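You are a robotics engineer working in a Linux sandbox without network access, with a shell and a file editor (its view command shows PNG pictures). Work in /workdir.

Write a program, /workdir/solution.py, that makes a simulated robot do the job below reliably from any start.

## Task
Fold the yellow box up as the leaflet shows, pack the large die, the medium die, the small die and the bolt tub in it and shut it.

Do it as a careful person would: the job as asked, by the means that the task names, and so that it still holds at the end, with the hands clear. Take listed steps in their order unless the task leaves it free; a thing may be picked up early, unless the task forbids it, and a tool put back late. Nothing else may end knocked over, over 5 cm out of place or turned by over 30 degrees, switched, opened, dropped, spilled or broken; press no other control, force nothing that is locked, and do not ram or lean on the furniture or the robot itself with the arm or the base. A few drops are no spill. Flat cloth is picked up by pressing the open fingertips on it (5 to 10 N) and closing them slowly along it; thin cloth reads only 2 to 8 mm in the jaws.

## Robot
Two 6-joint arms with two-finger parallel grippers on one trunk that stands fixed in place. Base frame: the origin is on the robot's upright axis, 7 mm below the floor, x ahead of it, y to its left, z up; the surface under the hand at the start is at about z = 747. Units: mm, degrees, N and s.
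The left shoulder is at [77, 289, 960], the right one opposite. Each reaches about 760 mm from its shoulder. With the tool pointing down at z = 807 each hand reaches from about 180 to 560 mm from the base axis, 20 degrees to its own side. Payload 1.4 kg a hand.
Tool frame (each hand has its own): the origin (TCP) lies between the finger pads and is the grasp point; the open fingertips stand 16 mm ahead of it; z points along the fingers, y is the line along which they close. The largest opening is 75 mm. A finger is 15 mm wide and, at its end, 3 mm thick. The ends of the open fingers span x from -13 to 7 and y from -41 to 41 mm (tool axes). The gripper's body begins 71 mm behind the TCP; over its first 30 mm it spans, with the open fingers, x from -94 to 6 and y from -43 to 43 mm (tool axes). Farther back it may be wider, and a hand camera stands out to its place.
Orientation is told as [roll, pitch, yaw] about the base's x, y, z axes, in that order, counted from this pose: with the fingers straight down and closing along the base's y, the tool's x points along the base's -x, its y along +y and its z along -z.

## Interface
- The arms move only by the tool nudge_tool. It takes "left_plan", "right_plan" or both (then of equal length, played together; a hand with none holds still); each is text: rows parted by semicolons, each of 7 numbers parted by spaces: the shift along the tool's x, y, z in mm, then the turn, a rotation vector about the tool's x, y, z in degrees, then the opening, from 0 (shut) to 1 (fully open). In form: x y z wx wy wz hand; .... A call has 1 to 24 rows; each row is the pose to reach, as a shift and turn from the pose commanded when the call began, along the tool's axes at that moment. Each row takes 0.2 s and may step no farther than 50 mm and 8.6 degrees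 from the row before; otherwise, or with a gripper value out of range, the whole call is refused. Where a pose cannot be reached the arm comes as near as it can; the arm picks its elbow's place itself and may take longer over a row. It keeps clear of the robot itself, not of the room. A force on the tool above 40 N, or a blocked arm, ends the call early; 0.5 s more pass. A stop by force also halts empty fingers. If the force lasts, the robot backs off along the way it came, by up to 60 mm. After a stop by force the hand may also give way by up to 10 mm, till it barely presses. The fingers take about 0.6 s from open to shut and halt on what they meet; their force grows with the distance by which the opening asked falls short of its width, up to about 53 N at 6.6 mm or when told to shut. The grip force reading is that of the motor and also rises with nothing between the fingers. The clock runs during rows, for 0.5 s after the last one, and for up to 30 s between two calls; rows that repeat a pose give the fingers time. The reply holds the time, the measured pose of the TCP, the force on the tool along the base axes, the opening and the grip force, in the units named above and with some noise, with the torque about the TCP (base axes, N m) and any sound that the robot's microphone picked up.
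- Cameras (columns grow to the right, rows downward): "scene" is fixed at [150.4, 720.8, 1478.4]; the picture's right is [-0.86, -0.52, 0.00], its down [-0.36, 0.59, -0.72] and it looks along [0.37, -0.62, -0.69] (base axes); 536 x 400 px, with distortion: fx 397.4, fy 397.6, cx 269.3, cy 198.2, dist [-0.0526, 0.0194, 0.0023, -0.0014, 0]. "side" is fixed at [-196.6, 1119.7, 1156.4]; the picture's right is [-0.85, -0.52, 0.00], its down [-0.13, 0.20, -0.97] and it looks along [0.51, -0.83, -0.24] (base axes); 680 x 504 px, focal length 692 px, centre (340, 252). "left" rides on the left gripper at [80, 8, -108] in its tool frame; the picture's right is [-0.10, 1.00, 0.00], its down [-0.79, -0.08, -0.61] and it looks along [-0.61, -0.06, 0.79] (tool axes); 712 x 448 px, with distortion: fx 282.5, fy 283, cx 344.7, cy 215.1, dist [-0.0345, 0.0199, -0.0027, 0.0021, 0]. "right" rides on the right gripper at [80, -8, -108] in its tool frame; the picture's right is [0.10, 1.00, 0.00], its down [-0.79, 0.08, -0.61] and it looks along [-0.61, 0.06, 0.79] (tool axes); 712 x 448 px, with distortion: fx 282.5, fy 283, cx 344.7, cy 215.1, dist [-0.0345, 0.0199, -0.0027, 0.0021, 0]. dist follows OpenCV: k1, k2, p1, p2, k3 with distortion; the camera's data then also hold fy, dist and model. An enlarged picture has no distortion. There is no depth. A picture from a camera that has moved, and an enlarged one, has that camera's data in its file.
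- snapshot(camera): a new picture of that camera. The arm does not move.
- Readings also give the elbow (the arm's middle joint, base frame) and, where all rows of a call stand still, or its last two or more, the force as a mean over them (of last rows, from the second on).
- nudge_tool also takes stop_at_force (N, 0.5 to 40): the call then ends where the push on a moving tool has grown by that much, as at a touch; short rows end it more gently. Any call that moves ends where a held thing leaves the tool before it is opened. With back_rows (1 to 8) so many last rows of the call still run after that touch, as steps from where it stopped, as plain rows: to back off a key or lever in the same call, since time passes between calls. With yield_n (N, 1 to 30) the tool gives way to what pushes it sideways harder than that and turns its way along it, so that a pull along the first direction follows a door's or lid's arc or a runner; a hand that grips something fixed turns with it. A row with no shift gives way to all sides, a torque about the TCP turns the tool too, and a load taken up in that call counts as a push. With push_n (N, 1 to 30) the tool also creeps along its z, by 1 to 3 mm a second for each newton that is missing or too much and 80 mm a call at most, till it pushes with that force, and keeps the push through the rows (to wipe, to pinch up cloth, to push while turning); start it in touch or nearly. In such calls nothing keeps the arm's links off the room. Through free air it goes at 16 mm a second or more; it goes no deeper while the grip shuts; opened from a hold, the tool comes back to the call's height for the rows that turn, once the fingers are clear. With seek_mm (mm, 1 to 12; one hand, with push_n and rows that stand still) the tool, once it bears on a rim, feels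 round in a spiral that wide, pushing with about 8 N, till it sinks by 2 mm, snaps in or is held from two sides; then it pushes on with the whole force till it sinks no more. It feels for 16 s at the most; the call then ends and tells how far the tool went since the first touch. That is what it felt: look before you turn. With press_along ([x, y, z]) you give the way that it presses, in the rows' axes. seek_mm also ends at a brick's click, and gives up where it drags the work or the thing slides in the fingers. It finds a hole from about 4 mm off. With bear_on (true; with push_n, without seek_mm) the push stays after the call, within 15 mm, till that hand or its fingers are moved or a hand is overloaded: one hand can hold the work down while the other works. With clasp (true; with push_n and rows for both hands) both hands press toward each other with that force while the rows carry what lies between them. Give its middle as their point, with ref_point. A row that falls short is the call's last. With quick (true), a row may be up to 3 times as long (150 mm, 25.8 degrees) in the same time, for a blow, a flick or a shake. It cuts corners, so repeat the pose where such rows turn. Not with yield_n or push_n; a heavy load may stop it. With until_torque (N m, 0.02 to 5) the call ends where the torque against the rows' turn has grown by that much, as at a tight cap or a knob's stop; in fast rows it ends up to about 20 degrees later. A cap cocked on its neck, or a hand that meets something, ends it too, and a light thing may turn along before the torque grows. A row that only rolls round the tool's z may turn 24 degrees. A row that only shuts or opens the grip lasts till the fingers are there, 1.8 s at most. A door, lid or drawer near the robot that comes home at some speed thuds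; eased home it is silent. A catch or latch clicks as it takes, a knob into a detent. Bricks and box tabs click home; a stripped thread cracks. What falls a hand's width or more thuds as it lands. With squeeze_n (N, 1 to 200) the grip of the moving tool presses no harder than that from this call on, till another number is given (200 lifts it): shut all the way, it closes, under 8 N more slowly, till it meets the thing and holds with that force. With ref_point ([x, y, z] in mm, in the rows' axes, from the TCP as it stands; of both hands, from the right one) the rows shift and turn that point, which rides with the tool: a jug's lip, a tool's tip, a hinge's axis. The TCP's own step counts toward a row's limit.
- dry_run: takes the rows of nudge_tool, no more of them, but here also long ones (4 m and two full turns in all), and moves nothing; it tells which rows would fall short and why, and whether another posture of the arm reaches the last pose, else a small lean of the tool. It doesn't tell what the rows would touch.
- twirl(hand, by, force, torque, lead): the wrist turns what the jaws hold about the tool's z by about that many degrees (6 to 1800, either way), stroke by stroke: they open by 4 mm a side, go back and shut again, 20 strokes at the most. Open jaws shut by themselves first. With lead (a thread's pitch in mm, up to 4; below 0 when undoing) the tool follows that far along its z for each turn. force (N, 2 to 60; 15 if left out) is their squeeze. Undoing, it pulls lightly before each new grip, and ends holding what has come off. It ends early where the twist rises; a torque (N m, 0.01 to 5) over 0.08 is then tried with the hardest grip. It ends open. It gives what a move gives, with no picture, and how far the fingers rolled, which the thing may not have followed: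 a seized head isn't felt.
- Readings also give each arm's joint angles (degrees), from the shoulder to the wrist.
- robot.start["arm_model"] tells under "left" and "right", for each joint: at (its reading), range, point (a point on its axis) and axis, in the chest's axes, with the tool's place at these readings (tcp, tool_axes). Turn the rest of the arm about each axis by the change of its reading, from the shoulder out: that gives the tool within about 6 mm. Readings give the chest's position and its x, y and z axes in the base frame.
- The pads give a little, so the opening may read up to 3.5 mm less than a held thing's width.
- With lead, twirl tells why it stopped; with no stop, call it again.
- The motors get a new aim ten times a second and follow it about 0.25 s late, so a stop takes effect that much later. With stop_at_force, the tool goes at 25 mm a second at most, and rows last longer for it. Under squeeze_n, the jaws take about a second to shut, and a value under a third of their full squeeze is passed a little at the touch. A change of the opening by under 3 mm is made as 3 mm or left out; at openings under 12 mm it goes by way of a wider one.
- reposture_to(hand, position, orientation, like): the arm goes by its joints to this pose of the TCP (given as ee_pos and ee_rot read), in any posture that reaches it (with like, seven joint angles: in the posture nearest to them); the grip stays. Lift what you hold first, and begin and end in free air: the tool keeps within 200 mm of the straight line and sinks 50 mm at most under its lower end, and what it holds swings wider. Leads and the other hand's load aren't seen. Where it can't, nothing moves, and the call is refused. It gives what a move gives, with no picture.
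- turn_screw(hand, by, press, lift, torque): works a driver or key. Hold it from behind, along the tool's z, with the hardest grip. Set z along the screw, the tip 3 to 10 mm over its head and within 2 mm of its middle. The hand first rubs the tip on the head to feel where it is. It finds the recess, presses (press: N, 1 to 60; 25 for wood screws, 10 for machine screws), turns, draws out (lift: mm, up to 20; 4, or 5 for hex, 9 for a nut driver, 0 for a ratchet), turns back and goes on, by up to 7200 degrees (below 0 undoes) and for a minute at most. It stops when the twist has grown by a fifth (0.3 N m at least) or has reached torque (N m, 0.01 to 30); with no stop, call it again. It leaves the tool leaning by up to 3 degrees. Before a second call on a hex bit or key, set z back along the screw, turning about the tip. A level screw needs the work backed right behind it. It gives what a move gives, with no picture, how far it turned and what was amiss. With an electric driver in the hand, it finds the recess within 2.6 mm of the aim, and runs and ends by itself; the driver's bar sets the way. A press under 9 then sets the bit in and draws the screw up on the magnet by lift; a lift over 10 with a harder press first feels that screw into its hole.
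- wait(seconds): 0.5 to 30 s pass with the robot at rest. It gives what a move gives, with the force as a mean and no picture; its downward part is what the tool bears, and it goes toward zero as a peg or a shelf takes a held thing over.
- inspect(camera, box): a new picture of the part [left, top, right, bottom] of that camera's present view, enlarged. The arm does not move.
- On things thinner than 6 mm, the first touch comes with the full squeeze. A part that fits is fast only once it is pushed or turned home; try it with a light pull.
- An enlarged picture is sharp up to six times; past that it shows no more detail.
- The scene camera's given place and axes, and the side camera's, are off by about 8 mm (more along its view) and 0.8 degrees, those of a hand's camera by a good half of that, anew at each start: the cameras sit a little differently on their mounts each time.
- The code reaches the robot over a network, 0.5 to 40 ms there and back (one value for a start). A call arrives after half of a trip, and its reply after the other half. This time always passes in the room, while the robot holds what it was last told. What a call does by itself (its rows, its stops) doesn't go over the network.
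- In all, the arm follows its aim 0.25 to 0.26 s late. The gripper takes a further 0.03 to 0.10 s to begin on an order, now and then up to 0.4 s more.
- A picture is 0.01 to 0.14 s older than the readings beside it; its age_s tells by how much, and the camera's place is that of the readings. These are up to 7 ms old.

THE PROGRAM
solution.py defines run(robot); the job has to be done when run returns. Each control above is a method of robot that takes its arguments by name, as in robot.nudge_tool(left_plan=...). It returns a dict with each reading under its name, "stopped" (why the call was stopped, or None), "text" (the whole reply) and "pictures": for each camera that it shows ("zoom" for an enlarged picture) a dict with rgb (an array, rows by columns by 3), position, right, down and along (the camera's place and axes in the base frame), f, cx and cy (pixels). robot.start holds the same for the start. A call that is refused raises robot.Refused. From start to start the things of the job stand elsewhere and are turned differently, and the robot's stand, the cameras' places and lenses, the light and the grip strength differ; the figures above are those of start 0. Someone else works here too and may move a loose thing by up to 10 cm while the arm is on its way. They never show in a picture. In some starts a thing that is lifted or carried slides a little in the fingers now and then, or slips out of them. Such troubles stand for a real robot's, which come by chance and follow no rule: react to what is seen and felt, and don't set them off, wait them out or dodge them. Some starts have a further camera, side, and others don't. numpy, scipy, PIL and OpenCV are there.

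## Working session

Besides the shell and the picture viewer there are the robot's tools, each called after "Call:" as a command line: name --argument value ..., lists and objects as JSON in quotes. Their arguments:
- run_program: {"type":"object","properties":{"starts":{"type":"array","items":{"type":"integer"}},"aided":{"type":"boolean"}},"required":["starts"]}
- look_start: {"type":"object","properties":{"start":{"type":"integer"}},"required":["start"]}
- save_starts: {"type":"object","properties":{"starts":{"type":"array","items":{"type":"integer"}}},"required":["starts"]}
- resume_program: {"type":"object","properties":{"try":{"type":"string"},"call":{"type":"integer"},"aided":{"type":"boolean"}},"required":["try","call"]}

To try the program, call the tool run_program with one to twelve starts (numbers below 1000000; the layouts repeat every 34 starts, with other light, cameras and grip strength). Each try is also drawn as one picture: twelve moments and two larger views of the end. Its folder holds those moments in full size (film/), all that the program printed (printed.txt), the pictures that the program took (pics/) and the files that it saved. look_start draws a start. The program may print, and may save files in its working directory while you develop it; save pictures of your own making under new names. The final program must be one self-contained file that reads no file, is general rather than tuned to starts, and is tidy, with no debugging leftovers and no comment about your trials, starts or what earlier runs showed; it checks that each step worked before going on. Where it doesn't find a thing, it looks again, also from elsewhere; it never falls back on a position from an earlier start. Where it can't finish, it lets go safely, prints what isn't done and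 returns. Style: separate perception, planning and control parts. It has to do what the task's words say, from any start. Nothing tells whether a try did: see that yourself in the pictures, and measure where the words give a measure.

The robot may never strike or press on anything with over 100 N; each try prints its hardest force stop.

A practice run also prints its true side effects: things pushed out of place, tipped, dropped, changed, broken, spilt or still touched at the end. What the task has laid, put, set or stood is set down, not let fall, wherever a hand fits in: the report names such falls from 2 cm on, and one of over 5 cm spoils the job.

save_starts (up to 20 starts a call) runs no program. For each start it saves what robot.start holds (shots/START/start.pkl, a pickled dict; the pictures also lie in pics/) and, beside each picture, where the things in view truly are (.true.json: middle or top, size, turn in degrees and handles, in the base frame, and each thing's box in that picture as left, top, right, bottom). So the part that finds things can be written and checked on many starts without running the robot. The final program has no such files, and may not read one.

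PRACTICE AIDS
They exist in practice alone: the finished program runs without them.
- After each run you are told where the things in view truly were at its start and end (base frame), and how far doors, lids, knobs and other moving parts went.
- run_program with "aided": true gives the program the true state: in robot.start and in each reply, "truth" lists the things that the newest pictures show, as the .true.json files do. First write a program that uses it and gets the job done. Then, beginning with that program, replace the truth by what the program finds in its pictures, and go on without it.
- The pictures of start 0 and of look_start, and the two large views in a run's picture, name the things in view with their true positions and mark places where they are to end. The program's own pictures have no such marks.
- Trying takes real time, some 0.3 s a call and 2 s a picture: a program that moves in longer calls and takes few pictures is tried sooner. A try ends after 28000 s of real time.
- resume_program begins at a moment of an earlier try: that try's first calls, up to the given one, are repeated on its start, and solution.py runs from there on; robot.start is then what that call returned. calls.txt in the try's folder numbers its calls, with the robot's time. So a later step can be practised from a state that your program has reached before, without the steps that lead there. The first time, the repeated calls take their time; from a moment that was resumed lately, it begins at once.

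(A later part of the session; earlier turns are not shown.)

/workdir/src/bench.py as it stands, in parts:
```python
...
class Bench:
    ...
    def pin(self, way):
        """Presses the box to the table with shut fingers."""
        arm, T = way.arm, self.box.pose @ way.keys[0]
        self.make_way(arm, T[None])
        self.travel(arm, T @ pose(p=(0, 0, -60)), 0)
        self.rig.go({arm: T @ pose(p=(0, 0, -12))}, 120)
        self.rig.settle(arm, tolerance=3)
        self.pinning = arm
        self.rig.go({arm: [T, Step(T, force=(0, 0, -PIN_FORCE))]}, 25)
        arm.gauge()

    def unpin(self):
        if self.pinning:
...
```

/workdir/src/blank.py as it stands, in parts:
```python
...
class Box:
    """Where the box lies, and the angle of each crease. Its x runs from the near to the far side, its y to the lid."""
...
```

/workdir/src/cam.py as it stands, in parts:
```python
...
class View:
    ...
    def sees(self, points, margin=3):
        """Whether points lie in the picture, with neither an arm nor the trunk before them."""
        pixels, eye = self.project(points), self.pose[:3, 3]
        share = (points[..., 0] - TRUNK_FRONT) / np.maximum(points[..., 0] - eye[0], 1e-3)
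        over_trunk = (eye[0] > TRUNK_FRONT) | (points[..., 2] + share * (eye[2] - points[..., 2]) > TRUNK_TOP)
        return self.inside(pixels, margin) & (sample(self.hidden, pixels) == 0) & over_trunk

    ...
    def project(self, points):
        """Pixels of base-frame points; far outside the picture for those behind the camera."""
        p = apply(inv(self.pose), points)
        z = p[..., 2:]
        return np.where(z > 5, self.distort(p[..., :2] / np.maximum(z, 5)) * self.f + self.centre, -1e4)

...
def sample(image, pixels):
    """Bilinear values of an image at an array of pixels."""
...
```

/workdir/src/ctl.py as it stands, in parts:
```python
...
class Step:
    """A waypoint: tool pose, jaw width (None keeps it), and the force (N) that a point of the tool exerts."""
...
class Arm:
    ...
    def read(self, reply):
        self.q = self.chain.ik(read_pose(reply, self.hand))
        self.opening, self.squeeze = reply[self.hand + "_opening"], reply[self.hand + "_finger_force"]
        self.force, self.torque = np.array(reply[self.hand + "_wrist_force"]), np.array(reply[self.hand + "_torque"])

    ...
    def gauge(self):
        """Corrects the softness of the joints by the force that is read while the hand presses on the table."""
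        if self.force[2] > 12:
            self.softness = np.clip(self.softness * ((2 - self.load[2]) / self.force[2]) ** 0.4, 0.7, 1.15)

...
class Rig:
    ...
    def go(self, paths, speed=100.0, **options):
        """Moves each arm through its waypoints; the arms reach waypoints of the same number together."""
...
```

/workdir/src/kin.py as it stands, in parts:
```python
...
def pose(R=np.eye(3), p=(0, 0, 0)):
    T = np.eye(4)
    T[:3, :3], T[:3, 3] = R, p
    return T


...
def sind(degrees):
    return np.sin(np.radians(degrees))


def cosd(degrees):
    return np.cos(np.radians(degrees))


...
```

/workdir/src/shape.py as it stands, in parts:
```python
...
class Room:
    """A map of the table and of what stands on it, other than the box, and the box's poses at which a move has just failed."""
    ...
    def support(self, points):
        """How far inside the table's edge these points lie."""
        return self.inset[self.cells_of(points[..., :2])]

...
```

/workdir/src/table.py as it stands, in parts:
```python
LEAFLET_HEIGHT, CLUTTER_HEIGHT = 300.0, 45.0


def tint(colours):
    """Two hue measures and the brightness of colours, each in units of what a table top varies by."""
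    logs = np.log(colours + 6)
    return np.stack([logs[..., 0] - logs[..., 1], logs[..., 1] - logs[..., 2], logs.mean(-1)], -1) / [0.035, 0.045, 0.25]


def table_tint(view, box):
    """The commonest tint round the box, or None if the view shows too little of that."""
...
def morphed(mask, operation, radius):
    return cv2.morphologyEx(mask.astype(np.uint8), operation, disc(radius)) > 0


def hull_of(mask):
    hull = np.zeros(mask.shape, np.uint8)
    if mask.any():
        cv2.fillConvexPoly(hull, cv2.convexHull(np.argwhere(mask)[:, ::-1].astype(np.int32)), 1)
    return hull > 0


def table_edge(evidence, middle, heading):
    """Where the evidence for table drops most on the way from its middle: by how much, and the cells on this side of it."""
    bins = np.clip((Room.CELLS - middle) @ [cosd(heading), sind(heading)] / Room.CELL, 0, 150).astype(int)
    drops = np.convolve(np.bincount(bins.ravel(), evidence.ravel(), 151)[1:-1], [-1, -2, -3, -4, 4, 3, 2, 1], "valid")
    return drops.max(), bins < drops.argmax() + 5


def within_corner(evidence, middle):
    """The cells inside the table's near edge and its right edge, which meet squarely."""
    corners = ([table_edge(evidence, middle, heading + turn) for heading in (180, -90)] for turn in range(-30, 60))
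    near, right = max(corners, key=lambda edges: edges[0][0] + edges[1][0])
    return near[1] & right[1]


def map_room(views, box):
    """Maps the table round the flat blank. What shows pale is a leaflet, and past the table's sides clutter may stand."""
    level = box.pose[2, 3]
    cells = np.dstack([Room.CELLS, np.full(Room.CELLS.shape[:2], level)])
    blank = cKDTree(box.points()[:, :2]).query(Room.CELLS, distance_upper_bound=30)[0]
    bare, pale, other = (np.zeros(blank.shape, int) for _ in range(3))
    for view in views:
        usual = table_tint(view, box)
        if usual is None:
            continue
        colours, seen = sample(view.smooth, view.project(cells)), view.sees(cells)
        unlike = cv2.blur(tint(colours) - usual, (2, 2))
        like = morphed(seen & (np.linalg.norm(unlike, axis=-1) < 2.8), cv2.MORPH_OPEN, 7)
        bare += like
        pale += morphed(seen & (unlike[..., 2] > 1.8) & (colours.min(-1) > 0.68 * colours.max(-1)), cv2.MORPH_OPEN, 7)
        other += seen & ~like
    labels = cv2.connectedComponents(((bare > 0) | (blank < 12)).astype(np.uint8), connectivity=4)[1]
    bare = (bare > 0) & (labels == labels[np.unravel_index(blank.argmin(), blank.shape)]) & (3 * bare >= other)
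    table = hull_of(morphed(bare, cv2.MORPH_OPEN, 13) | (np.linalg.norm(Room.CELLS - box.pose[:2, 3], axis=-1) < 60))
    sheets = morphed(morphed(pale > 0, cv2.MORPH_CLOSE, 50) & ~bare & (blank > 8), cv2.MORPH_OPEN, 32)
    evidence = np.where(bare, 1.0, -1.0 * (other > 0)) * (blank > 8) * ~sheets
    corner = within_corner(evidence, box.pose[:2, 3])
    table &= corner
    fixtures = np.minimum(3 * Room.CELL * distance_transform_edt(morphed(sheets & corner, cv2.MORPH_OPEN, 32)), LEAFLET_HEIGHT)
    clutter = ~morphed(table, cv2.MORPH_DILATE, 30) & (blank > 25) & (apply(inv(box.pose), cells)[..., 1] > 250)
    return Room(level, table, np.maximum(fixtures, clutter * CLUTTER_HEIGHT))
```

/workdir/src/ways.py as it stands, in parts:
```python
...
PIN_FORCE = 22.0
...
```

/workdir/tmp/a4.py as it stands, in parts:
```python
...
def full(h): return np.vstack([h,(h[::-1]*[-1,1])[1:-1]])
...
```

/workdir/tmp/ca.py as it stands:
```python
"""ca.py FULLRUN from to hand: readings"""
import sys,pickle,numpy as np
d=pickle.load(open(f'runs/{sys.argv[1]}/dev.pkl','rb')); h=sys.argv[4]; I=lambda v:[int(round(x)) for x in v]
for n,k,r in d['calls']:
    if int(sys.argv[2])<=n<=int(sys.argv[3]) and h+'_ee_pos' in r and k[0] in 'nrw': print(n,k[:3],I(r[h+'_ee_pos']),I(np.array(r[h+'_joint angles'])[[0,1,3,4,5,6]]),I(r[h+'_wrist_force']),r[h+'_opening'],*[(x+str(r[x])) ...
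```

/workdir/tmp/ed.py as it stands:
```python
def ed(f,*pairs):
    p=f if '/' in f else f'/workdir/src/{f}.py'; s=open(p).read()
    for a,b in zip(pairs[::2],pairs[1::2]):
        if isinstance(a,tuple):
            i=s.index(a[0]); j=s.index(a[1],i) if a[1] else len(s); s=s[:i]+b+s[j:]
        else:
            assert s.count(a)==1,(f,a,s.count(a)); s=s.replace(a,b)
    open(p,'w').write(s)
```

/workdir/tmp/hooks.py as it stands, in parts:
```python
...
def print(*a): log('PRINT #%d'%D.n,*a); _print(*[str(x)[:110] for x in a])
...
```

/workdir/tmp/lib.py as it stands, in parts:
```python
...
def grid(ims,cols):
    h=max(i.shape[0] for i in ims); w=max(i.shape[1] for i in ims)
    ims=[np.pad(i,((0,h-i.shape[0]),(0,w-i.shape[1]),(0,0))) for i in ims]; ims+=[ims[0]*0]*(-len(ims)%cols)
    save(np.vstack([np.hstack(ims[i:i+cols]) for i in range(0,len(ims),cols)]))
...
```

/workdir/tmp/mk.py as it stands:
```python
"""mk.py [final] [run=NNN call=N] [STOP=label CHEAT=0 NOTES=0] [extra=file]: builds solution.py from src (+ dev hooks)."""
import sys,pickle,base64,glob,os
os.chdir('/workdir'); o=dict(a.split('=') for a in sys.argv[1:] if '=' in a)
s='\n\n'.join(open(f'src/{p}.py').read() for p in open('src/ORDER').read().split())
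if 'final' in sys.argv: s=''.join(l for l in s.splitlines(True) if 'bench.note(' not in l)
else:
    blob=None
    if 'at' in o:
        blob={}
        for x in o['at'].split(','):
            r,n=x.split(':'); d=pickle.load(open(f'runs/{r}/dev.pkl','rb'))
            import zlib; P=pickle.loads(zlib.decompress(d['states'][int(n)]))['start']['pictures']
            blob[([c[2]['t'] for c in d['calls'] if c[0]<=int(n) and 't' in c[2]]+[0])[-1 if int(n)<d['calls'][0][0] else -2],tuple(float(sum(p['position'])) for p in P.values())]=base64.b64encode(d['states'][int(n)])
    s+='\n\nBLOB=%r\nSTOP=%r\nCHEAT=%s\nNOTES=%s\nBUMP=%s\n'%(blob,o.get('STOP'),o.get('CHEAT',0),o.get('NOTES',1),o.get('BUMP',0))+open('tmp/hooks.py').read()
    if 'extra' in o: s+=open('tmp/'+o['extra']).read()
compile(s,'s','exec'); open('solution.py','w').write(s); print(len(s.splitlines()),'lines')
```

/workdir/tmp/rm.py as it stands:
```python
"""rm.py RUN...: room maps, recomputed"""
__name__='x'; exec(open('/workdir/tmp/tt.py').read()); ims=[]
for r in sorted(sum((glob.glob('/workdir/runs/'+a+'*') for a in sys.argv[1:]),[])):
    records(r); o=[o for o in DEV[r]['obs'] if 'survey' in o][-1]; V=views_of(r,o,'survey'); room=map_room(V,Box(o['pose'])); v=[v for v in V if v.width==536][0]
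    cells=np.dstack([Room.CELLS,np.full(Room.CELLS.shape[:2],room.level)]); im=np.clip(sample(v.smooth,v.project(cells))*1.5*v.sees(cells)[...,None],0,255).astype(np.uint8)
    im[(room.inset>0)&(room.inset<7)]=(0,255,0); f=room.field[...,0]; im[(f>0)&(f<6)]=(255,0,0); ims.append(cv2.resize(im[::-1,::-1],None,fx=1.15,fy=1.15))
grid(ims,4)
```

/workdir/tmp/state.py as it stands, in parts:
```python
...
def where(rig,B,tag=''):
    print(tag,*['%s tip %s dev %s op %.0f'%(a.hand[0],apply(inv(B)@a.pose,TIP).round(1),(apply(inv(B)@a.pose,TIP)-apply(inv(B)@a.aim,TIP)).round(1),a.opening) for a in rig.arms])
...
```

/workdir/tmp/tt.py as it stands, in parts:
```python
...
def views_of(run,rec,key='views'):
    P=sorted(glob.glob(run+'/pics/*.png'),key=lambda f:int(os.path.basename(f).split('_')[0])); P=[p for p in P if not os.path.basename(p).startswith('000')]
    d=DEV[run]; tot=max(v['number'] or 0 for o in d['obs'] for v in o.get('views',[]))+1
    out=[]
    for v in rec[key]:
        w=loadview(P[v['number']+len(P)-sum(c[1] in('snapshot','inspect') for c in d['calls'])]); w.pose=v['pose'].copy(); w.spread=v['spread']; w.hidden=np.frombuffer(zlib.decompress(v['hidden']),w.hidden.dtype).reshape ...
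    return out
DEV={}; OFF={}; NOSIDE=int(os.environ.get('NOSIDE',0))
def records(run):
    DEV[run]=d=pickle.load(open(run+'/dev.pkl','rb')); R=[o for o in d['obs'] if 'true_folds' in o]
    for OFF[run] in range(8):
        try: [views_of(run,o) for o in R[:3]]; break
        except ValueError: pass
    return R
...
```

View /workdir/tmp/m.png

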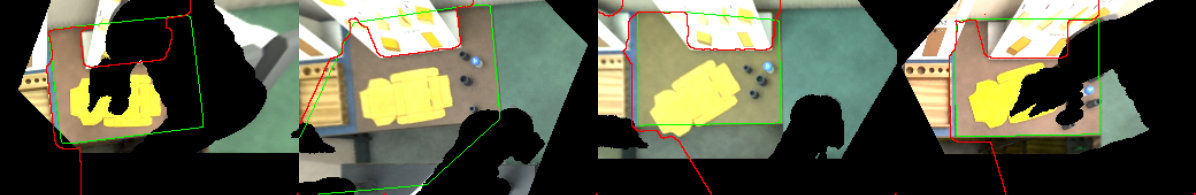

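```bash
cd /workdir; cat > tmp/q.py <<'E'
__name__='x'; exec(open('/workdir/tmp/tt.py').read()); ims=[]
r='/workdir/runs/157_start626'; records(r); o=[o for o in DEV[r]['obs'] if 'survey' in o][-1]; V=views_of(r,o,'survey'); box=Box(o['pose'])
cells=np.dstack([Room.CELLS,np.full(Room.CELLS.shape[:2],box.pose[2,3])])
for v in V:
    u=table_tint(v,box); print(None if u is None else u.round(1),end=' ')
    if u is None: continue
    c,s=sample(v.smooth,v.project(cells)),v.sees(cells); like=morphed(s&(np.linalg.norm(cv2.blur(tint(c)-u,(2,2)),axis=-1)<2.8),cv2.MORPH_OPEN,7)
    im=np.clip(c*1.5*s[...,None],0,255).astype(np.uint8); im[like&~morphed(like,cv2.MORPH_ERODE,7)]=(255,0,0); ims.append(im[::-1,::-1])
grid(ims,5)
E
python tmp/q.py
```

```text
[ 5.1  3.8 18. ] [ 5.1  3.5 18.4] [ 5.1  3.7 18.4] [ 5.   3.4 18.3] [ 5.1  3.4 18.2] [ 4.4  3.3 18.4] [ 5.3  3.5 19.3] [ 6.   4.  18.7] [ 6.2  4.1 18.9] [ 6.1  4.  18.8] [ 5.3  3.5 19.1] [ 5.5  3.5 19. ] [ 5.4  3.5 18.9] [ 3.   3.2 18. ] 
```

View /workdir/tmp/m.png

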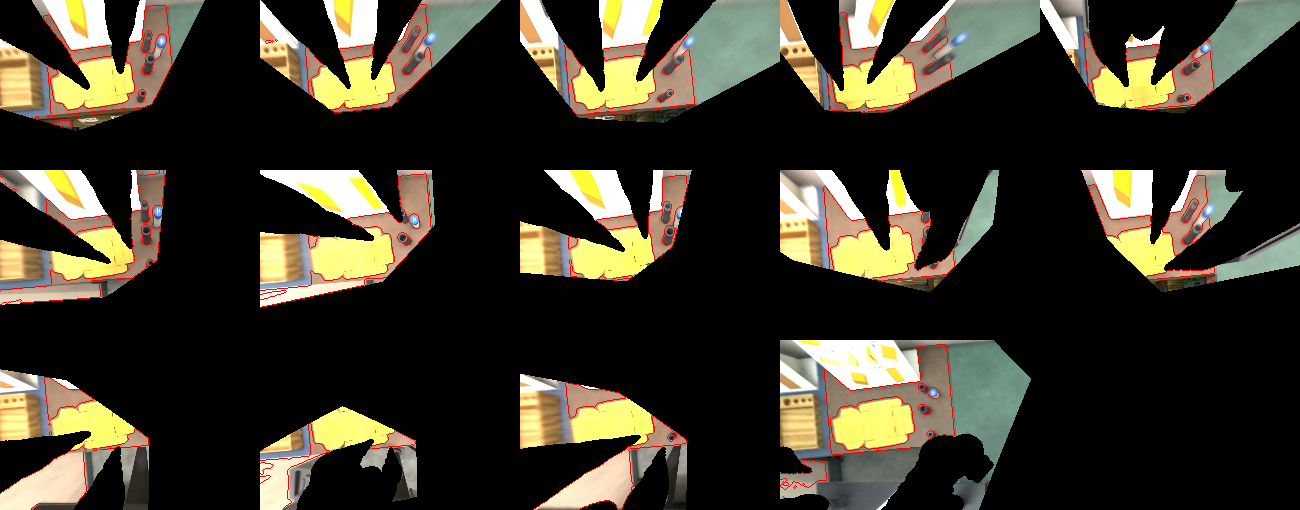

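```bash
cd /workdir; cat > tmp/edge.py <<'E'
"""edge.py RUNS: near edge (distance from robot axis, turn, from box) and right edge per layout; caches the votes"""
__name__='x'; exec(open('/workdir/tmp/tt.py').read()); from collections import defaultdict
out=defaultdict(list); wc=within_corner
def spy(evidence,middle):
    global E; E=(evidence,middle); return wc(evidence,middle)
within_corner=spy
for r in sorted(sum((glob.glob('/workdir/runs/'+a+'*') for a in sys.argv[1:]),[])):
    try: records(r); o=[o for o in DEV[r]['obs'] if 'survey' in o][-1]
    except Exception: continue
    V=views_of(r,o,'survey')
    if len(V)<3: continue
    room=map_room(V,Box(o['pose'])); e,m=E; c=wc(e,m); d=distance_transform_edt(~c)*Room.CELL; at=lambda p:np.unravel_index(np.linalg.norm(Room.CELLS-p,axis=-1).argmin(),c.shape)
    out[int(r.split('start')[1])%34].append('%.0f/%.0f'%(room.support(np.array([[100.,100,0]]))[0],room.support(o['pose'][None,:3,3])[0])); DEV.pop(r)
print('; '.join('%d: '%k+' '.join(v) for k,v in sorted(out.items())))
E
time python tmp/edge.py 148 151 154 156 157; grep -n "CELL" src/shape.py | head -3
```

```text
52:    CELL = 6.0
54:    CELLS = np.stack(np.meshgrid(np.arange(170), np.arange(260), indexing="ij"), -1) * CELL + CORNER
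58:        self.inset = (distance_transform_edt(table) - distance_transform_edt(~table)) * self.CELLTraceback (most recent call last):
  File "/workdir/tmp/edge.py", line 10, in <module>
    V=views_of(r,o,'survey')
  File "<string>", line 5, in views_of
ValueError: max() iterable argument is empty

real	0m0.451s
user	0m0.609s
sys	0m0.040s
```

```bash
cd /workdir; sed -i "s/\[-1\]$/[-1]; V=views_of(r,o,'survey')/; /^    V=views_of/d" tmp/edge.py; for d in runs/1[45]*; do [ -n "$(ls $d/pics 2>/dev/null | head -1)" ] && echo -n "${d:5} "; done; time python tmp/edge.py 14 15
```

```text
140_start81 141_start81 142_start81 143_start81 144_start79 144_start81 144_start83 144_start89 144_start90 144_start91 144_start92 144_start93 144_start94 144_start95 145_start79 146_start90 147_start100 147_start101 147_start103 147_start105 147_start113 147_start120 147_start96 147_start97 147_start98 147_start99 148_start102 148_start104 148_start106 148_start107 148_start108 148_start109 148_start110 148_start111 148_start112 148_start147 151_start102 151_start112 151_start17 151_start507 151_start509 151_start510 151_start515 151_start518 152_start507 153_start507 154_start500 154_start503 154_start507 154_start511 154_start512 154_start513 154_start514 154_start516 154_start518 154_start519 155_start514 156_start102 156_start107 156_start111 156_start17 156_start500 156_start507 156_start510 156_start514 157_start612 157_start617 157_start619 157_start622 157_start623 157_start624 157_start625 157_start626 157_start627 157_start628 157_start629 157_start630 0: -206/186 -212/180 -206/186 -212/180 -208/185; 1: -216/215 -222/210; 2: -162/164 -156/172; 3: 8/127 -24/127; 4: -150/192 -144/198 -144/198; 5: -186/157 -186/156 -186/156 -192/152; 6: -38/175 -35/175; 7: -210/174 -210/174; 8: -216/144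 -210/156 -210/156; 9: -248/126 -259/115 -248/126; 10: -138/192 -138/192; 11: -24/194 -35/188 -42/182 -42/182; 12: -115/198; 13: -174/150 -174/148; 14: -8/378; 15: -264/174 -270/165; 16: -234/132; 17: -211/216 -211/216 -210/222; 18: -42/215 -36/221; 21: -130/186; 22: -147/218; 23: -234/186; 24: -114/133 -108/139 -108/139; 25: -229/169; 26: -132/176; 27: -222/163 -223/162; 28: -233/195; 29: -150/222; 30: -260/126; 31: -121/122 -128/115 -131/114 -131/114; 32: -150/162; 33: -210/164 -212/162
real	1m12.247s
user	1m6.776s
sys	0m3.601s
```

```bash
cd /workdir; cat > tmp/e.py <<'E'
exec(open('tmp/ed.py').read())
ed('table',('def table_edge','    near, right = max'),'''def table_edge(evidence, middle, heading, farthest):
    """Where the evidence for table drops most on the way from the blank's middle: by how much, and the cells on this side of it."""
    count = int(farthest / Room.CELL) + 4
    bins = np.clip((Room.CELLS - middle) @ [cosd(heading), sind(heading)] / Room.CELL, 0, count).astype(int)
    drops = np.convolve(np.bincount(bins.ravel(), evidence.ravel(), count + 1)[1:-1], [-1, -2, -3, -4, 4, 3, 2, 1], "valid")
    return drops.max(), bins < drops.argmax() + 5


def within_corner(evidence, middle):
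    """The cells inside the table's near edge and its right edge, which meet squarely."""
    corners = ([table_edge(evidence, middle, 180 + turn, NEAR_EDGE_RANGE), table_edge(evidence, middle, turn - 90, RIGHT_EDGE_RANGE)]
               for turn in range(-30, 60))
''','LEAFLET_HEIGHT, CLUTTER_HEIGHT = 300.0, 45.0\n','LEAFLET_HEIGHT, CLUTTER_HEIGHT = 300.0, 45.0\nNEAR_EDGE_RANGE, RIGHT_EDGE_RANGE = 260.0, 880.0\n',
'''    bare = (bare > 0) & (labels''','''    votes = (2 * bare - other) / np.maximum(2 * bare + other, 1)
    bare = (bare > 0) & (labels''',
'np.where(bare, 1.0, -1.0 * (other > 0))','np.where(bare, votes, -1.0 * (other > 0))')
E
python tmp/e.py; python tmp/edge.py 14 15; python tmp/ca.py 157_start625 671 676 right | cut -c1-100;  python tmp/ca.py 157_start623 444 448 left | cut -c1-100; python tmp/rm.py 157_start626 157_start623 154_start513 157_start630
```

```text
0: -212/180 -212/180 -212/180 -211/180 -208/185; 1: -216/215 -222/210; 2: -162/164 -162/165; 3: 8/127 -24/127; 4: -150/192 -150/192 -150/192; 5: -192/151 -186/156 -186/156 -192/152; 6: -38/170 -35/175; 7: -210/174 -210/174; 8: -216/144 -216/150 -216/150; 9: -254/120 -259/115 -254/120; 10: -138/192 -144/186; 11: -24/194 -35/188 -42/182 -42/182; 12: -115/198; 13: -180/144 -174/148; 14: -258/169; 15: -264/174 -270/165; 16: -234/132; 17: -211/216 -211/216 -210/222; 18: -42/215 -36/221; 21: -128/186; 22: -147/218; 23: -240/180; 24: -114/133 -108/139 -108/139; 25: -229/169; 26: -132/176; 27: -228/157 -223/162; 28: -238/191; 29: -150/222; 30: -260/126; 31: -121/122 -128/115 -131/114 -131/114; 32: -150/162; 33: -210/164 -212/162
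671 nud [470, -14, 808] [29, 62, 51, 58, 73, 3] [-10, -5, 0] 0.0 
672 nud [472, 8, 764] [31, 68, 49, 52, 73, 5] [-8, -5, 2] 0.0 
673 nud [471, 9, 754] [31, 70, 48, 52, 74, 6] [-1, -2, 24] 0.0 
675 nud [472, 11, 753] [31, 70, 48, 51, 73, 6] [0, 0, 1] 0.0 stopped in row 10 (right hand): the for
676 nud [472, 11, 753] [31, 70, 48, 51, 73, 6] [2, 2, 0] 0.0 
444 nud [318, 173, 757] [22, 17, 148, -4, 69, -76] [-6, 3, 33] 0.0 
445 nud [318, 173, 757] [22, 17, 148, -4, 69, -76] [-7, 4, 34] 0.0 
446 nud [319, 173, 757] [22, 17, 148, -4, 69, -76] [-5, 4, 32] 0.0 
447 nud [319, 173, 757] [22, 17, 148, -4, 69, -76] [-5, 4, 34] 0.0 
448 nud [325, 172, 763] [22, 16, 148, -4, 69, -76] [-2, 2, 6] 0.1 stopped in row 8 (left hand): the 
```

View /workdir/tmp/m.png

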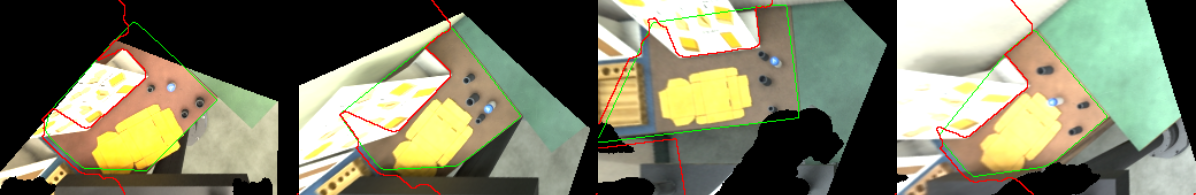

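```bash
cd /workdir; cat > tmp/e.py <<'E'
exec(open('tmp/ed.py').read())
ed('table','''    table = hull_of(morphed(bare, cv2.MORPH_OPEN, 13) | (np.linalg.norm(Room.CELLS - box.pose[:2, 3], axis=-1) < 60))
''','','''    table &= corner
''','''    table = corner & hull_of(morphed(bare & corner, cv2.MORPH_OPEN, 13) | (np.linalg.norm(Room.CELLS - box.pose[:2, 3], axis=-1) < 60))
''')
ed('bench','''        arm.gauge()

    def unpin''','''        excess = arm.force[2] - PIN_FORCE
        arm.gauge()
        if excess > 8:
            self.rig.go({arm: Step(T, force=(0, 0, excess / 4 - PIN_FORCE))})

    def unpin''')
E
python tmp/e.py; grep -n "^PIN_FORCE" src/*.py; python tmp/edge.py 157 154; python tmp/ca.py 157_start625 673 676 left | cut -c1-100; grep -A5 "^#670" runs/157_start625/dev.txt | cut -c1-120; python tmp/rm.py 157_start626 157_start623 154_start513 157_start628
```

```text
src/ways.py:3:PIN_FORCE = 22.0
0: -208/185; 1: -222/210; 2: -162/165; 3: -120/65; 4: -150/192; 5: -192/152; 6: -35/175; 7: -210/174; 8: -216/150; 9: -259/115; 10: -144/186; 11: -42/182; 12: -115/198; 13: -174/148; 14: -258/169; 15: -270/165; 16: -234/132; 17: -210/222; 18: -36/221; 24: -108/139; 27: -223/162; 31: -131/114
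673 nud [226, 398, 939] [-24, -7, 121, 67, 92, -25] [4, 0, 0] 74.8 
675 nud [324, 269, 848] [-18, 22, 122, 43, 50, 6] [0, 0, 0] 0.0 stopped in row 10 (right hand): the 
676 nud [324, 268, 848] [-18, 22, 122, 43, 50, 6] [0, 0, 2] 16.0 
#670 t=1557/1894 back l (0, 1, 12) pin [  0. -10.] tilt 20
  see#674 (467,20,30)  agree 0.86/148 moved 4/0 TRUE back=30 fbe=91 SEEN back=21 fbe=87 POSE OFF 4.1/0.2 tilt 5
   [675]  stopped in row 10 (right hand): the force on the tool passed its limit
PRINT #675 Trying again: stopped in row 10 (right hand): the force on the tool passed its limit at 58 N (the readings ar
  see#688 (467,24,30) back=31 lid=1 agree 0.88/642 moved 4/0 TRUE nw=96 SEEN nw=101
  examined#688 front=90 top=90 inner=90 back=31 flap=56 ns=90 nfe=90 nbe=89 nw=101 fs=90 ffe=90 fbe=89 fw=98
```

View /workdir/tmp/m.png

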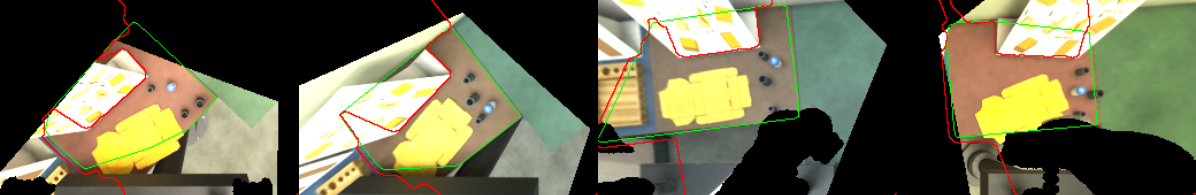

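```bash
cd /workdir; cat > tmp/e.py <<'E'
exec(open('tmp/ed.py').read())
ed('table','hull_of(morphed(bare & corner,','hull_of(morphed(bare,')
E
python tmp/e.py; python tmp/edge.py 154_start513 157_start626; python tmp/mk.py final; python tmp/un.py | cut -c1-60; cp solution.py tmp/final_158.py
```

```text
3: -24/127; 14: -258/169
2625 lines
unused def run
['run']
long [] comments ['# =======================================
```

Call:
run_program --starts '[660,631,632,633,634,635,637,638,640,641,642,645]'

```text
start 660: the program ran to its end; ended at 2800 s after 1219 calls; force stops 0; side effects: none; picture: runs/158_start660/film.png
truly, at the start (base frame, mm): yellow box middle [510.0, 215.0, 741.0], turned 10.0 degrees; large die middle [585.0, -47.0, 756.0], turned -90.0 degrees; yellow box inside top [509.0, 217.0, 742.0], turned 10.0 degrees; medium die middle [713.0, -37.0, 754.0], turned 5.0 degrees; small die middle [416.0, -11.0, 753.0], turned 124.0 degrees; bolt tub middle [679.0, -103.0, 755.0], turned -176.0 degrees; yellow box left side middle [400.0, 196.0, 741.0], turned to 0.0 degrees (shut 90.0, open 0.0); yellow box left front ear middle [417.0, 100.0, 741.0], turned to -0.0 degrees (shut 90.0, open 0.0); yellow box left back ear middle [384.0, 290.0, 741.0], turned to 0.0 degrees (shut 90.0, open 0.0); yellow box front wall middle [526.0, 121.0, 741.0], turned to -0.0 degrees (shut 90.0, open 0.0); yellow box wall top middle [530.0, 94.0, 741.0], turned to -0.0 degrees (shut 90.0, open 0.0); yellow box back wall middle [493.0, 309.0, 741.0], turned to -0.0 degrees (shut 90.0, open 0.0); yellow box inner wall middle [535.0, 67.0, 741.0], turned to 0.0 degrees (shut 90.0, open 0.0); yellow box left lid wing middle [379.0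, 384.0, 741.0], turned to 0.0 degrees (shut 90.0, open 0.0); yellow box lid middle [478.0, 399.0, 741.0], turned to -0.0 degrees (shut 90.0, open 0.0); yellow box right side middle [619.0, 234.0, 741.0], turned to 0.0 degrees (shut 90.0, open 0.0)
truly, at the end (base frame, mm): yellow box middle [432.0, -48.0, 741.0], turned 20.0 degrees; large die middle [454.0, -10.0, 759.0], turned -53.0 degrees; yellow box inside top [431.0, -46.0, 742.0], turned 20.0 degrees; medium die middle [713.0, -37.0, 754.0], turned 5.0 degrees; small die middle [449.0, -174.0, 753.0], turned -168.0 degrees; bolt tub middle [678.0, -104.0, 755.0], turned -176.0 degrees; yellow box lid flap middle [355.0, 159.0, 863.0], turned to 54.9 degrees (shut 90.0, open 0.0); yellow box lid middle [374.0, 108.0, 806.0], turned to -0.3 degrees (shut 90.0, open 0.0); yellow box left lid wing middle [302.0, 73.0, 822.0], turned to 96.6 degrees (shut 90.0, open 0.0); yellow box left front ear middle [402.0, -132.0, 765.0], turned to 89.6 degrees (shut 90.0, open 0.0); yellow box right lid wing middle [451.0, 128.0, 822.0], turned to 97.2 degrees (shut 90.0, open 0.0); yellow box left side middle [351.0, -78.0, 765.0], turned to 89.6 degrees (shut 90.0, open 0.0); yellow box wall top middle [456.0, -112.0, 789.0], turned to 90.8 degrees (shut 90.0, open 0.0); yellow box front wall middle [457.0, -115.0, 765.0], turned to 89.4 degrees (shut 90.0, open 0.0); yellow box inner wall middle [454.0, -108.0, 765.0], turned to 88.4 degrees (shut 90.0, open 0.0); yellow box back wall middle [400.0, 38.0, 755.0], turned to 34.7 degrees (shut 90.0, open 0.0)
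truly, parts that move: yellow box left side turns from 90 (shut) to 0 (open) degrees: 0 at the start, 0 to 145.5 on the way, 89.6 at the end; yellow box left front ear turns from 90 (shut) to 0 (open) degrees: -0 at the start, -23.8 to 159.6 on the way, 89.6 at the end; yellow box left back ear turns from 90 (shut) to 0 (open) degrees: 0 at the start, -23.8 to 164.4 on the way, 88.9 at the end; yellow box front wall turns from 90 (shut) to 0 (open) degrees: -0 at the start, -6.7 to 90.5 on the way, 89.4 at the end; yellow box wall top turns from 90 (shut) to 0 (open) degrees: -0 at the start, -0.2 to 98 on the way, 90.8 at the end; yellow box back wall turns from 90 (shut) to 0 (open) degrees: -0 at the start, -0.8 to 37.5 on the way, 34.7 at the end; yellow box inner wall turns from 90 (shut) to 0 (open) degrees: 0 at the start, -1.3 to 109.9 on the way, 88.4 at the end; yellow box left lid wing turns from 90 (shut) to 0 (open) degrees: 0 at the start, 0 to 163.5 on the way, 96.6 at the end
Trying again: the right hand falls 104 mm short of its path
Trying again: something is in the right hand's way
Trying again: the right hand falls 104 mm short of its path
Trying again: the right hand falls 103 mm short of its path
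Trying again: the right hand falls 39 mm short of its path
Trying again: the right hand falls 104 mm short of its path
Trying again: the right hand falls 98 mm short of its path
Trying again: the right hand falls 105 mm short of its path
Not done: packing the box, shutting the box (the medium die is out of reach)

start 631: the program ran to its end; ended at 1743 s after 874 calls; force stops 1, the hardest at 40 N; side effects: none; picture: runs/158_start631/film.png
truly, at the start (base frame, mm): yellow box middle [346.0, 90.0, 741.0], turned -26.0 degrees; large die middle [528.0, -75.0, 756.0], turned 169.0 degrees; yellow box inside top [347.0, 91.0, 743.0], turned -26.0 degrees; medium die middle [586.0, -178.0, 755.0], turned 150.0 degrees; small die middle [285.0, -173.0, 754.0], turned 121.0 degrees; bolt tub middle [363.0, -146.0, 755.0], turned -75.0 degrees; yellow box left side middle [247.0, 139.0, 741.0], turned to 0.0 degrees (shut 90.0, open 0.0); yellow box left front ear middle [204.0, 51.0, 741.0], turned to -0.0 degrees (shut 90.0, open 0.0); yellow box front wall middle [304.0, 4.0, 741.0], turned to -0.0 degrees (shut 90.0, open 0.0); yellow box wall top middle [292.0, -21.0, 741.0], turned to -0.0 degrees (shut 90.0, open 0.0); yellow box inner wall middle [280.0, -45.0, 741.0], turned to 0.0 degrees (shut 90.0, open 0.0); yellow box left back ear middle [290.0, 224.0, 741.0], turned to 0.0 degrees (shut 90.0, open 0.0); yellow box back wall middle [389.0, 175.0, 741.0], turned to -0.0 degrees (shut 90.0, open 0.0); yellow box right front ear middle [402.0, -47.0, 741.0], turned to -0.0 degrees (shut 90.0, open 0.0); yellow box right side middle [446.0, 40.0, 741.0], turned to 0.0 degrees (shut 90.0, open 0.0); yellow box right back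 ear middle [488.0, 126.0, 741.0], turned to 0.0 degrees (shut 90.0, open 0.0)
truly, at the end (base frame, mm): yellow box middle [372.0, -24.0, 741.0], turned 19.0 degrees; large die middle [325.0, -14.0, 759.0], turned -72.0 degrees; yellow box inside top [371.0, -22.0, 743.0], turned 19.0 degrees; medium die middle [393.0, 10.0, 758.0], turned -120.0 degrees; small die middle [411.0, -35.0, 757.0], turned -38.0 degrees; bolt tub middle [342.0, -60.0, 758.0], turned 114.0 degrees; caddy middle [345.0, 650.0, 753.0], turned -85.0 degrees; yellow box left front ear middle [340.0, -107.0, 766.0], turned to 89.6 degrees (shut 90.0, open 0.0); yellow box right back ear middle [406.0, 60.0, 766.0], turned to 90.8 degrees (shut 90.0, open 0.0); yellow box wall top middle [394.0, -89.0, 790.0], turned to 89.3 degrees (shut 90.0, open 0.0); yellow box back wall middle [348.0, 44.0, 766.0], turned to 88.1 degrees (shut 90.0, open 0.0); yellow box front wall middle [395.0, -92.0, 766.0], turned to 89.4 degrees (shut 90.0, open 0.0); yellow box inner wall middle [393.0, -85.0, 766.0], turned to 90.0 degrees (shut 90.0, open 0.0); yellow box left side middle [290.0, -52.0, 766.0], turned to 89.7 degrees (shut 90.0, open 0.0); yellow box lid flap middle [391.0, -81.0, 763.0], turned to 84.9 degrees (shut 90.0, open 0.0); yellow box left lid wing middle [292.0, -47.0, 768.0], turned to 87.8 degrees (shut 90.0, open 0.0)
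truly, parts that move: yellow box left side turns from 90 (shut) to 0 (open) degrees: 0 at the start, 0 to 135.9 on the way, 89.7 at the end; yellow box left front ear turns from 90 (shut) to 0 (open) degrees: -0 at the start, -2.6 to 159.4 on the way, 89.6 at the end; yellow box front wall turns from 90 (shut) to 0 (open) degrees: -0 at the start, -6.3 to 90.6 on the way, 89.4 at the end; yellow box wall top turns from 90 (shut) to 0 (open) degrees: -0 at the start, -0.2 to 97.4 on the way, 89.3 at the end; yellow box inner wall turns from 90 (shut) to 0 (open) degrees: 0 at the start, 0 to 108.6 on the way, 90 at the end; yellow box left back ear turns from 90 (shut) to 0 (open) degrees: 0 at the start, -2.6 to 163.4 on the way, 90.5 at the end; yellow box back wall turns from 90 (shut) to 0 (open) degrees: -0 at the start, -8.4 to 90.7 on the way, 88.1 at the end; yellow box right front ear turns from 90 (shut) to 0 (open) degrees: -0 at the start, -19.3 to 148 on the way, 89.6 at the end
Trying again: stopped in row 18 (left hand): the force on the tool passed its limit at 40 N (the readings are from after the stop); the commanded pose is now the measured one
The box is folded, packed and shut.

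start 632: the program ran to its end; ended at 1687 s after 823 calls; force stops 0; side effects: none; picture: runs/158_start632/film.png
truly, at the start (base frame, mm): yellow box middle [357.0, 158.0, 735.0], turned -16.0 degrees; large die middle [363.0, -123.0, 750.0], turned -95.0 degrees; yellow box inside top [357.0, 160.0, 736.0], turned -16.0 degrees; medium die middle [338.0, -231.0, 748.0], turned 106.0 degrees; small die middle [283.0, -161.0, 747.0], turned 70.0 degrees; bolt tub middle [446.0, -291.0, 749.0], turned 66.0 degrees; yellow box wall top middle [323.0, 40.0, 735.0], turned to 0.0 degrees (shut 90.0, open 0.0); yellow box left front ear middle [224.0, 94.0, 735.0], turned to -0.0 degrees (shut 90.0, open 0.0); yellow box front wall middle [331.0, 66.0, 735.0], turned to -0.0 degrees (shut 90.0, open 0.0); yellow box inner wall middle [316.0, 14.0, 735.0], turned to 0.0 degrees (shut 90.0, open 0.0); yellow box left side middle [250.0, 188.0, 735.0], turned to -0.0 degrees (shut 90.0, open 0.0); yellow box right front ear middle [437.0, 34.0, 735.0], turned to -0.0 degrees (shut 90.0, open 0.0); yellow box right side middle [463.0, 128.0, 735.0], turned to 0.0 degrees (shut 90.0, open 0.0); die box leaflet middle [604.0, -32.0, 866.0], turned -101.0 degrees; yellow box left back ear middle [276.0, 280.0, 735.0], turned to 0.0 degrees (shut 90.0, open 0.0); yellow box back wall middle [383.0, 250.0, 735.0], turned to -0.0 degrees (shut 90.0, open 0.0)
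truly, at the end (base frame, mm): yellow box middle [385.0, 46.0, 735.0], turned 20.0 degrees; large die middle [339.0, 60.0, 753.0], turned -146.0 degrees; yellow box inside top [385.0, 48.0, 736.0], turned 20.0 degrees; medium die middle [424.0, 36.0, 751.0], turned -104.0 degrees; small die middle [357.0, 8.0, 750.0], turned 130.0 degrees; bolt tub middle [407.0, 83.0, 752.0], turned 164.0 degrees; caddy middle [427.0, 598.0, 746.0], turned -95.0 degrees; yellow box back wall middle [360.0, 114.0, 759.0], turned to 87.7 degrees (shut 90.0, open 0.0); yellow box right back ear middle [418.0, 130.0, 759.0], turned to 91.0 degrees (shut 90.0, open 0.0); yellow box left back ear middle [306.0, 89.0, 759.0], turned to 90.7 degrees (shut 90.0, open 0.0); yellow box lid middle [383.0, 53.0, 780.0], turned to 94.9 degrees (shut 90.0, open 0.0); yellow box right lid wing middle [459.0, 78.0, 761.0], turned to 96.9 degrees (shut 90.0, open 0.0); yellow box right side middle [467.0, 76.0, 759.0], turned to 89.7 degrees (shut 90.0, open 0.0); yellow box left front ear middle [355.0, -38.0, 759.0], turned to 89.6 degrees (shut 90.0, open 0.0); yellow box left lid wing middle [308.0, 23.0, 761.0], turned to 95.9 degrees (shut 90.0, open 0.0); yellow box left side middle [304.0, 16.0, 759.0], turned to 89.7 degrees (shut 90.0, open 0.0)
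truly, parts that move: yellow box wall top turns from 90 (shut) to 0 (open) degrees: 0 at the start, -0.3 to 97.5 on the way, 90.3 at the end; yellow box left front ear turns from 90 (shut) to 0 (open) degrees: -0 at the start, -14 to 159.2 on the way, 89.6 at the end; yellow box front wall turns from 90 (shut) to 0 (open) degrees: -0 at the start, -5.2 to 90.6 on the way, 89.4 at the end; yellow box inner wall turns from 90 (shut) to 0 (open) degrees: 0 at the start, -1.4 to 102.2 on the way, 88.8 at the end; yellow box left side turns from 90 (shut) to 0 (open) degrees: -0 at the start, -0 to 141.9 on the way, 89.7 at the end; yellow box right front ear turns from 90 (shut) to 0 (open) degrees: -0 at the start, -18.6 to 147.3 on the way, 89.6 at the end; yellow box right side turns from 90 (shut) to 0 (open) degrees: 0 at the start, 0 to 145.1 on the way, 89.7 at the end; yellow box left back ear turns from 90 (shut) to 0 (open) degrees: 0 at the start, -14 to 164.6 on the way, 90.7 at the end
The box is folded, packed and shut.

start 633: the program ran to its end; ended at 1887 s after 909 calls; force stops 0; side effects: none; picture: runs/158_start633/film.png
truly, at the start (base frame, mm): yellow box middle [431.0, 101.0, 747.0], turned 10.0 degrees; large die middle [468.0, -178.0, 762.0], turned -132.0 degrees; yellow box inside top [431.0, 102.0, 748.0], turned 10.0 degrees; medium die middle [274.0, -77.0, 760.0], turned 166.0 degrees; small die middle [359.0, -219.0, 759.0], turned 170.0 degrees; bolt tub middle [445.0, -95.0, 761.0], turned 6.0 degrees; yellow box left side middle [322.0, 82.0, 747.0], turned to 0.0 degrees (shut 90.0, open 0.0); yellow box left back ear middle [306.0, 176.0, 747.0], turned to 0.0 degrees (shut 90.0, open 0.0);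 yellow box left front ear middle [339.0, -14.0, 747.0], turned to -0.0 degrees (shut 90.0, open 0.0); yellow box back wall middle [415.0, 195.0, 747.0], turned to -0.0 degrees (shut 90.0, open 0.0); yellow box front wall middle [448.0, 6.0, 747.0], turned to -0.0 degrees (shut 90.0, open 0.0); yellow box wall top middle [452.0, -21.0, 747.0], turned to -0.0 degrees (shut 90.0, open 0.0); yellow box left lid wing middle [300.0, 270.0, 747.0], turned to 0.0 degrees (shut 90.0, open 0.0); yellow box inner wall middle [457.0, -47.0, 747.0], turned to 0.0 degrees (shut 90.0, open 0.0); yellow box lid middle [399.0, 284.0, 747.0], turned to -0.0 degrees (shut 90.0, open 0.0); yellow box right side middle [540.0, 120.0, 747.0], turned to 0.0 degrees (shut 90.0, open 0.0)
truly, at the end (base frame, mm): yellow box middle [399.0, 22.0, 747.0], turned 30.0 degrees; large die middle [417.0, 63.0, 765.0], turned 168.0 degrees; yellow box inside top [398.0, 24.0, 748.0], turned 30.0 degrees; medium die middle [354.0, 31.0, 763.0], turned 176.0 degrees; small die middle [441.0, 19.0, 762.0], turned -71.0 degrees; bolt tub middle [378.0, -18.0, 764.0], turned -163.0 degrees; yellow box right back ear middle [417.0, 111.0, 771.0], turned to 90.1 degrees (shut 90.0, open 0.0); yellow box back wall middle [363.0, 85.0, 771.0], turned to 87.7 degrees (shut 90.0, open 0.0); caddy middle [486.0, 637.0, 758.0], turned -95.0 degrees; yellow box left front ear middle [384.0, -66.0, 771.0], turned to 89.6 degrees (shut 90.0, open 0.0); yellow box left back ear middle [314.0, 51.0, 771.0], turned to 90.0 degrees (shut 90.0, open 0.0); yellow box wall top middle [434.0, -37.0, 795.0], turned to 89.9 degrees (shut 90.0, open 0.0); yellow box front wall middle [435.0, -40.0, 771.0], turned to 89.4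 degrees (shut 90.0, open 0.0); yellow box inner wall middle [432.0, -34.0, 771.0], turned to 89.3 degrees (shut 90.0, open 0.0); yellow box right lid wing middle [467.0, 67.0, 774.0], turned to 93.8 degrees (shut 90.0, open 0.0); yellow box lid middle [396.0, 28.0, 792.0], turned to 95.0 degrees (shut 90.0, open 0.0)
truly, parts that move: yellow box left side turns from 90 (shut) to 0 (open) degrees: 0 at the start, 0 to 146.7 on the way, 89.7 at the end; yellow box left back ear turns from 90 (shut) to 0 (open) degrees: 0 at the start, -22.7 to 164.6 on the way, 90 at the end; yellow box left front ear turns from 90 (shut) to 0 (open) degrees: -0 at the start, -22.7 to 159.2 on the way, 89.6 at the end; yellow box back wall turns from 90 (shut) to 0 (open) degrees: -0 at the start, -3 to 90.6 on the way, 87.7 at the end; yellow box front wall turns from 90 (shut) to 0 (open) degrees: -0 at the start, -5.9 to 90.5 on the way, 89.4 at the end; yellow box wall top turns from 90 (shut) to 0 (open) degrees: -0 at the start, -0.4 to 97.4 on the way, 89.9 at the end; yellow box left lid wing turns from 90 (shut) to 0 (open) degrees: 0 at the start, 0 to 164.6 on the way, 95.1 at the end; yellow box inner wall turns from 90 (shut) to 0 (open) degrees: 0 at the start, -1.5 to 104.3 on the way, 89.3 at the end
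The box is folded, packed and shut.

start 634: the program ran to its end; ended at 2649 s after 1195 calls; force stops 1, the hardest at 44 N; side effects: die medium on the floor; picture: runs/158_start634/film.png
truly, at the start (base frame, mm): yellow box middle [458.0, 153.0, 739.0], turned 13.0 degrees; large die middle [408.0, -153.0, 754.0], turned -39.0 degrees; yellow box inside top [458.0, 154.0, 741.0], turned 13.0 degrees; medium die middle [317.0, -71.0, 753.0], turned -149.0 degrees; small die middle [611.0, -111.0, 752.0], turned 111.0 degrees; bolt tub middle [477.0, -81.0, 753.0], turned -51.0 degrees; yellow box left side middle [350.0, 127.0, 739.0], turned to 0.0 degrees (shut 90.0, open 0.0); yellow box left front ear middle [373.0, 32.0, 739.0], turned to -0.0 degrees (shut 90.0, open 0.0); yellow box left back ear middle [329.0, 220.0, 739.0], turned to 0.0 degrees (shut 90.0, open 0.0); yellow box front wall middle [480.0, 59.0, 739.0], turned to -0.0 degrees (shut 90.0, open 0.0); yellow box back wall middle [436.0, 246.0, 739.0], turned to -0.0 degrees (shut 90.0, open 0.0); yellow box wall top middle [486.0, 33.0, 739.0], turned to -0.0 degrees (shut 90.0, open 0.0); yellow box inner wall middle [493.0, 7.0, 739.0], turned to 0.0 degrees (shut 90.0, open 0.0); yellow box left lid wing middle [317.0, 314.0, 739.0], turned to 0.0 degrees (shut 90.0, open 0.0); yellow box lid middle [415.0, 334.0, 739.0], turned to -0.0 degrees (shut 90.0, open 0.0); yellow box right side middle [566.0, 178.0, 739.0], turned to 0.0 degrees (shut 90.0, open 0.0)
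truly, at the end (base frame, mm): yellow box middle [387.0, -271.0, 739.0], turned 36.0 degrees; large die middle [338.0, -269.0, 757.0], turned -70.0 degrees; yellow box inside top [386.0, -270.0, 741.0], turned 36.0 degrees; medium die middle [271.0, 38.0, 17.0], turned -24.0 degrees; small die middle [611.0, -111.0, 752.0], turned 111.0 degrees; bolt tub middle [510.0, -299.0, 753.0], turned 70.0 degrees; yellow box left side middle [317.0, -322.0, 763.0], turned to 89.2 degrees (shut 90.0, open 0.0); yellow box left front ear middle [381.0, -360.0, 764.0], turned to 89.6 degrees (shut 90.0, open 0.0); yellow box left back ear middle [298.0, -251.0, 764.0], turned to 89.8 degrees (shut 90.0, open 0.0); yellow box left lid wing middle [223.0, -183.0, 809.0], turned to 96.0 degrees (shut 90.0, open 0.0); yellow box wall top middle [427.0, -327.0, 787.0], turned to 90.1 degrees (shut 90.0, open 0.0); yellow box inner wall middle [425.0, -323.0, 764.0], turned to 89.0 degrees (shut 90.0, open 0.0); yellow box front wall middle [429.0, -329.0, 763.0], turned to 89.4 degrees (shut 90.0, open 0.0); yellow box back wall middle [332.0, -196.0, 751.0], turned to 27.8 degrees (shut 90.0, open 0.0); yellow box lid middle [285.0, -131.0, 792.0], turned to -0.7 degrees (shut 90.0, open 0.0); yellow box right front ear middle [474.0, -292.0, 764.0], turned to 89.6 degrees (shut 90.0, open 0.0)
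truly, parts that move: yellow box left side turns from 90 (shut) to 0 (open) degrees: 0 at the start, 0 to 146.5 on the way, 89.2 at the end; yellow box left front ear turns from 90 (shut) to 0 (open) degrees: -0 at the start, -25.3 to 171.8 on the way, 89.6 at the end; yellow box left back ear turns from 90 (shut) to 0 (open) degrees: 0 at the start, -25.4 to 165 on the way, 89.8 at the end; yellow box front wall turns from 90 (shut) to 0 (open) degrees: -0 at the start, -6.4 to 108.2 on the way, 89.4 at the end; yellow box back wall turns from 90 (shut) to 0 (open) degrees: -0 at the start, -1.5 to 38.1 on the way, 27.8 at the end; yellow box wall top turns from 90 (shut) to 0 (open) degrees: -0 at the start, -0.4 to 160.6 on the way, 90.1 at the end; yellow box inner wall turns from 90 (shut) to 0 (open) degrees: 0 at the start, -6.7 to 102 on the way, 89 at the end; yellow box left lid wing turns from 90 (shut) to 0 (open) degrees: 0 at the start, 0 to 164.1 on the way, 96 at the end
Trying again: stopped in row 6 (left hand): the force on the tool passed its limit at 44 N (the readings are from after the stop); the commanded pose is now the measured one
Trying again: the medium die is not where it was
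Not done: packing the box, shutting the box (the box is not to be seen on the table)

start 635: the program ran to its end; ended at 407 s after 193 calls; force stops 1, the hardest at 46 N; side effects: none; picture: runs/158_start635/film.png
truly, at the start (base frame, mm): yellow box middle [523.0, 184.0, 741.0], turned 23.0 degrees; large die middle [446.0, -78.0, 756.0], turned -96.0 degrees; yellow box inside top [522.0, 186.0, 743.0], turned 23.0 degrees; medium die middle [485.0, -177.0, 755.0], turned 117.0 degrees; small die middle [677.0, -119.0, 754.0], turned 72.0 degrees; bolt tub middle [595.0, -96.0, 755.0], turned 127.0 degrees; yellow box left side middle [421.0, 140.0, 741.0], turned to 0.0 degrees (shut 90.0, open 0.0); yellow box left back ear middle [384.0, 228.0, 741.0], turned to 0.0 degrees (shut 90.0, open 0.0); yellow box left front ear middle [460.0, 51.0, 741.0], turned to -0.0 degrees (shut 90.0, open 0.0); yellow box left lid wing middle [356.0, 318.0, 741.0], turned to 0.0 degrees (shut 90.0, open 0.0); yellow box back wall middle [485.0, 272.0, 741.0], turned to -0.0 degrees (shut 90.0, open 0.0); yellow box front wall middle [561.0, 96.0, 741.0], turned to -0.0 degrees (shut 90.0, open 0.0); yellow box lid middle [449.0, 355.0, 741.0], turned to 0.0 degrees (shut 90.0, open 0.0); yellow box wall top middle [572.0, 71.0, 741.0], turned to -0.0 degrees (shut 90.0, open 0.0); yellow box inner wall middle [582.0, 46.0, 741.0], turned to 0.0 degrees (shut 90.0, open 0.0); yellow box lid flap middle [415.0, 434.0, 741.0], turned to 0.0 degrees (shut 90.0, open 0.0)
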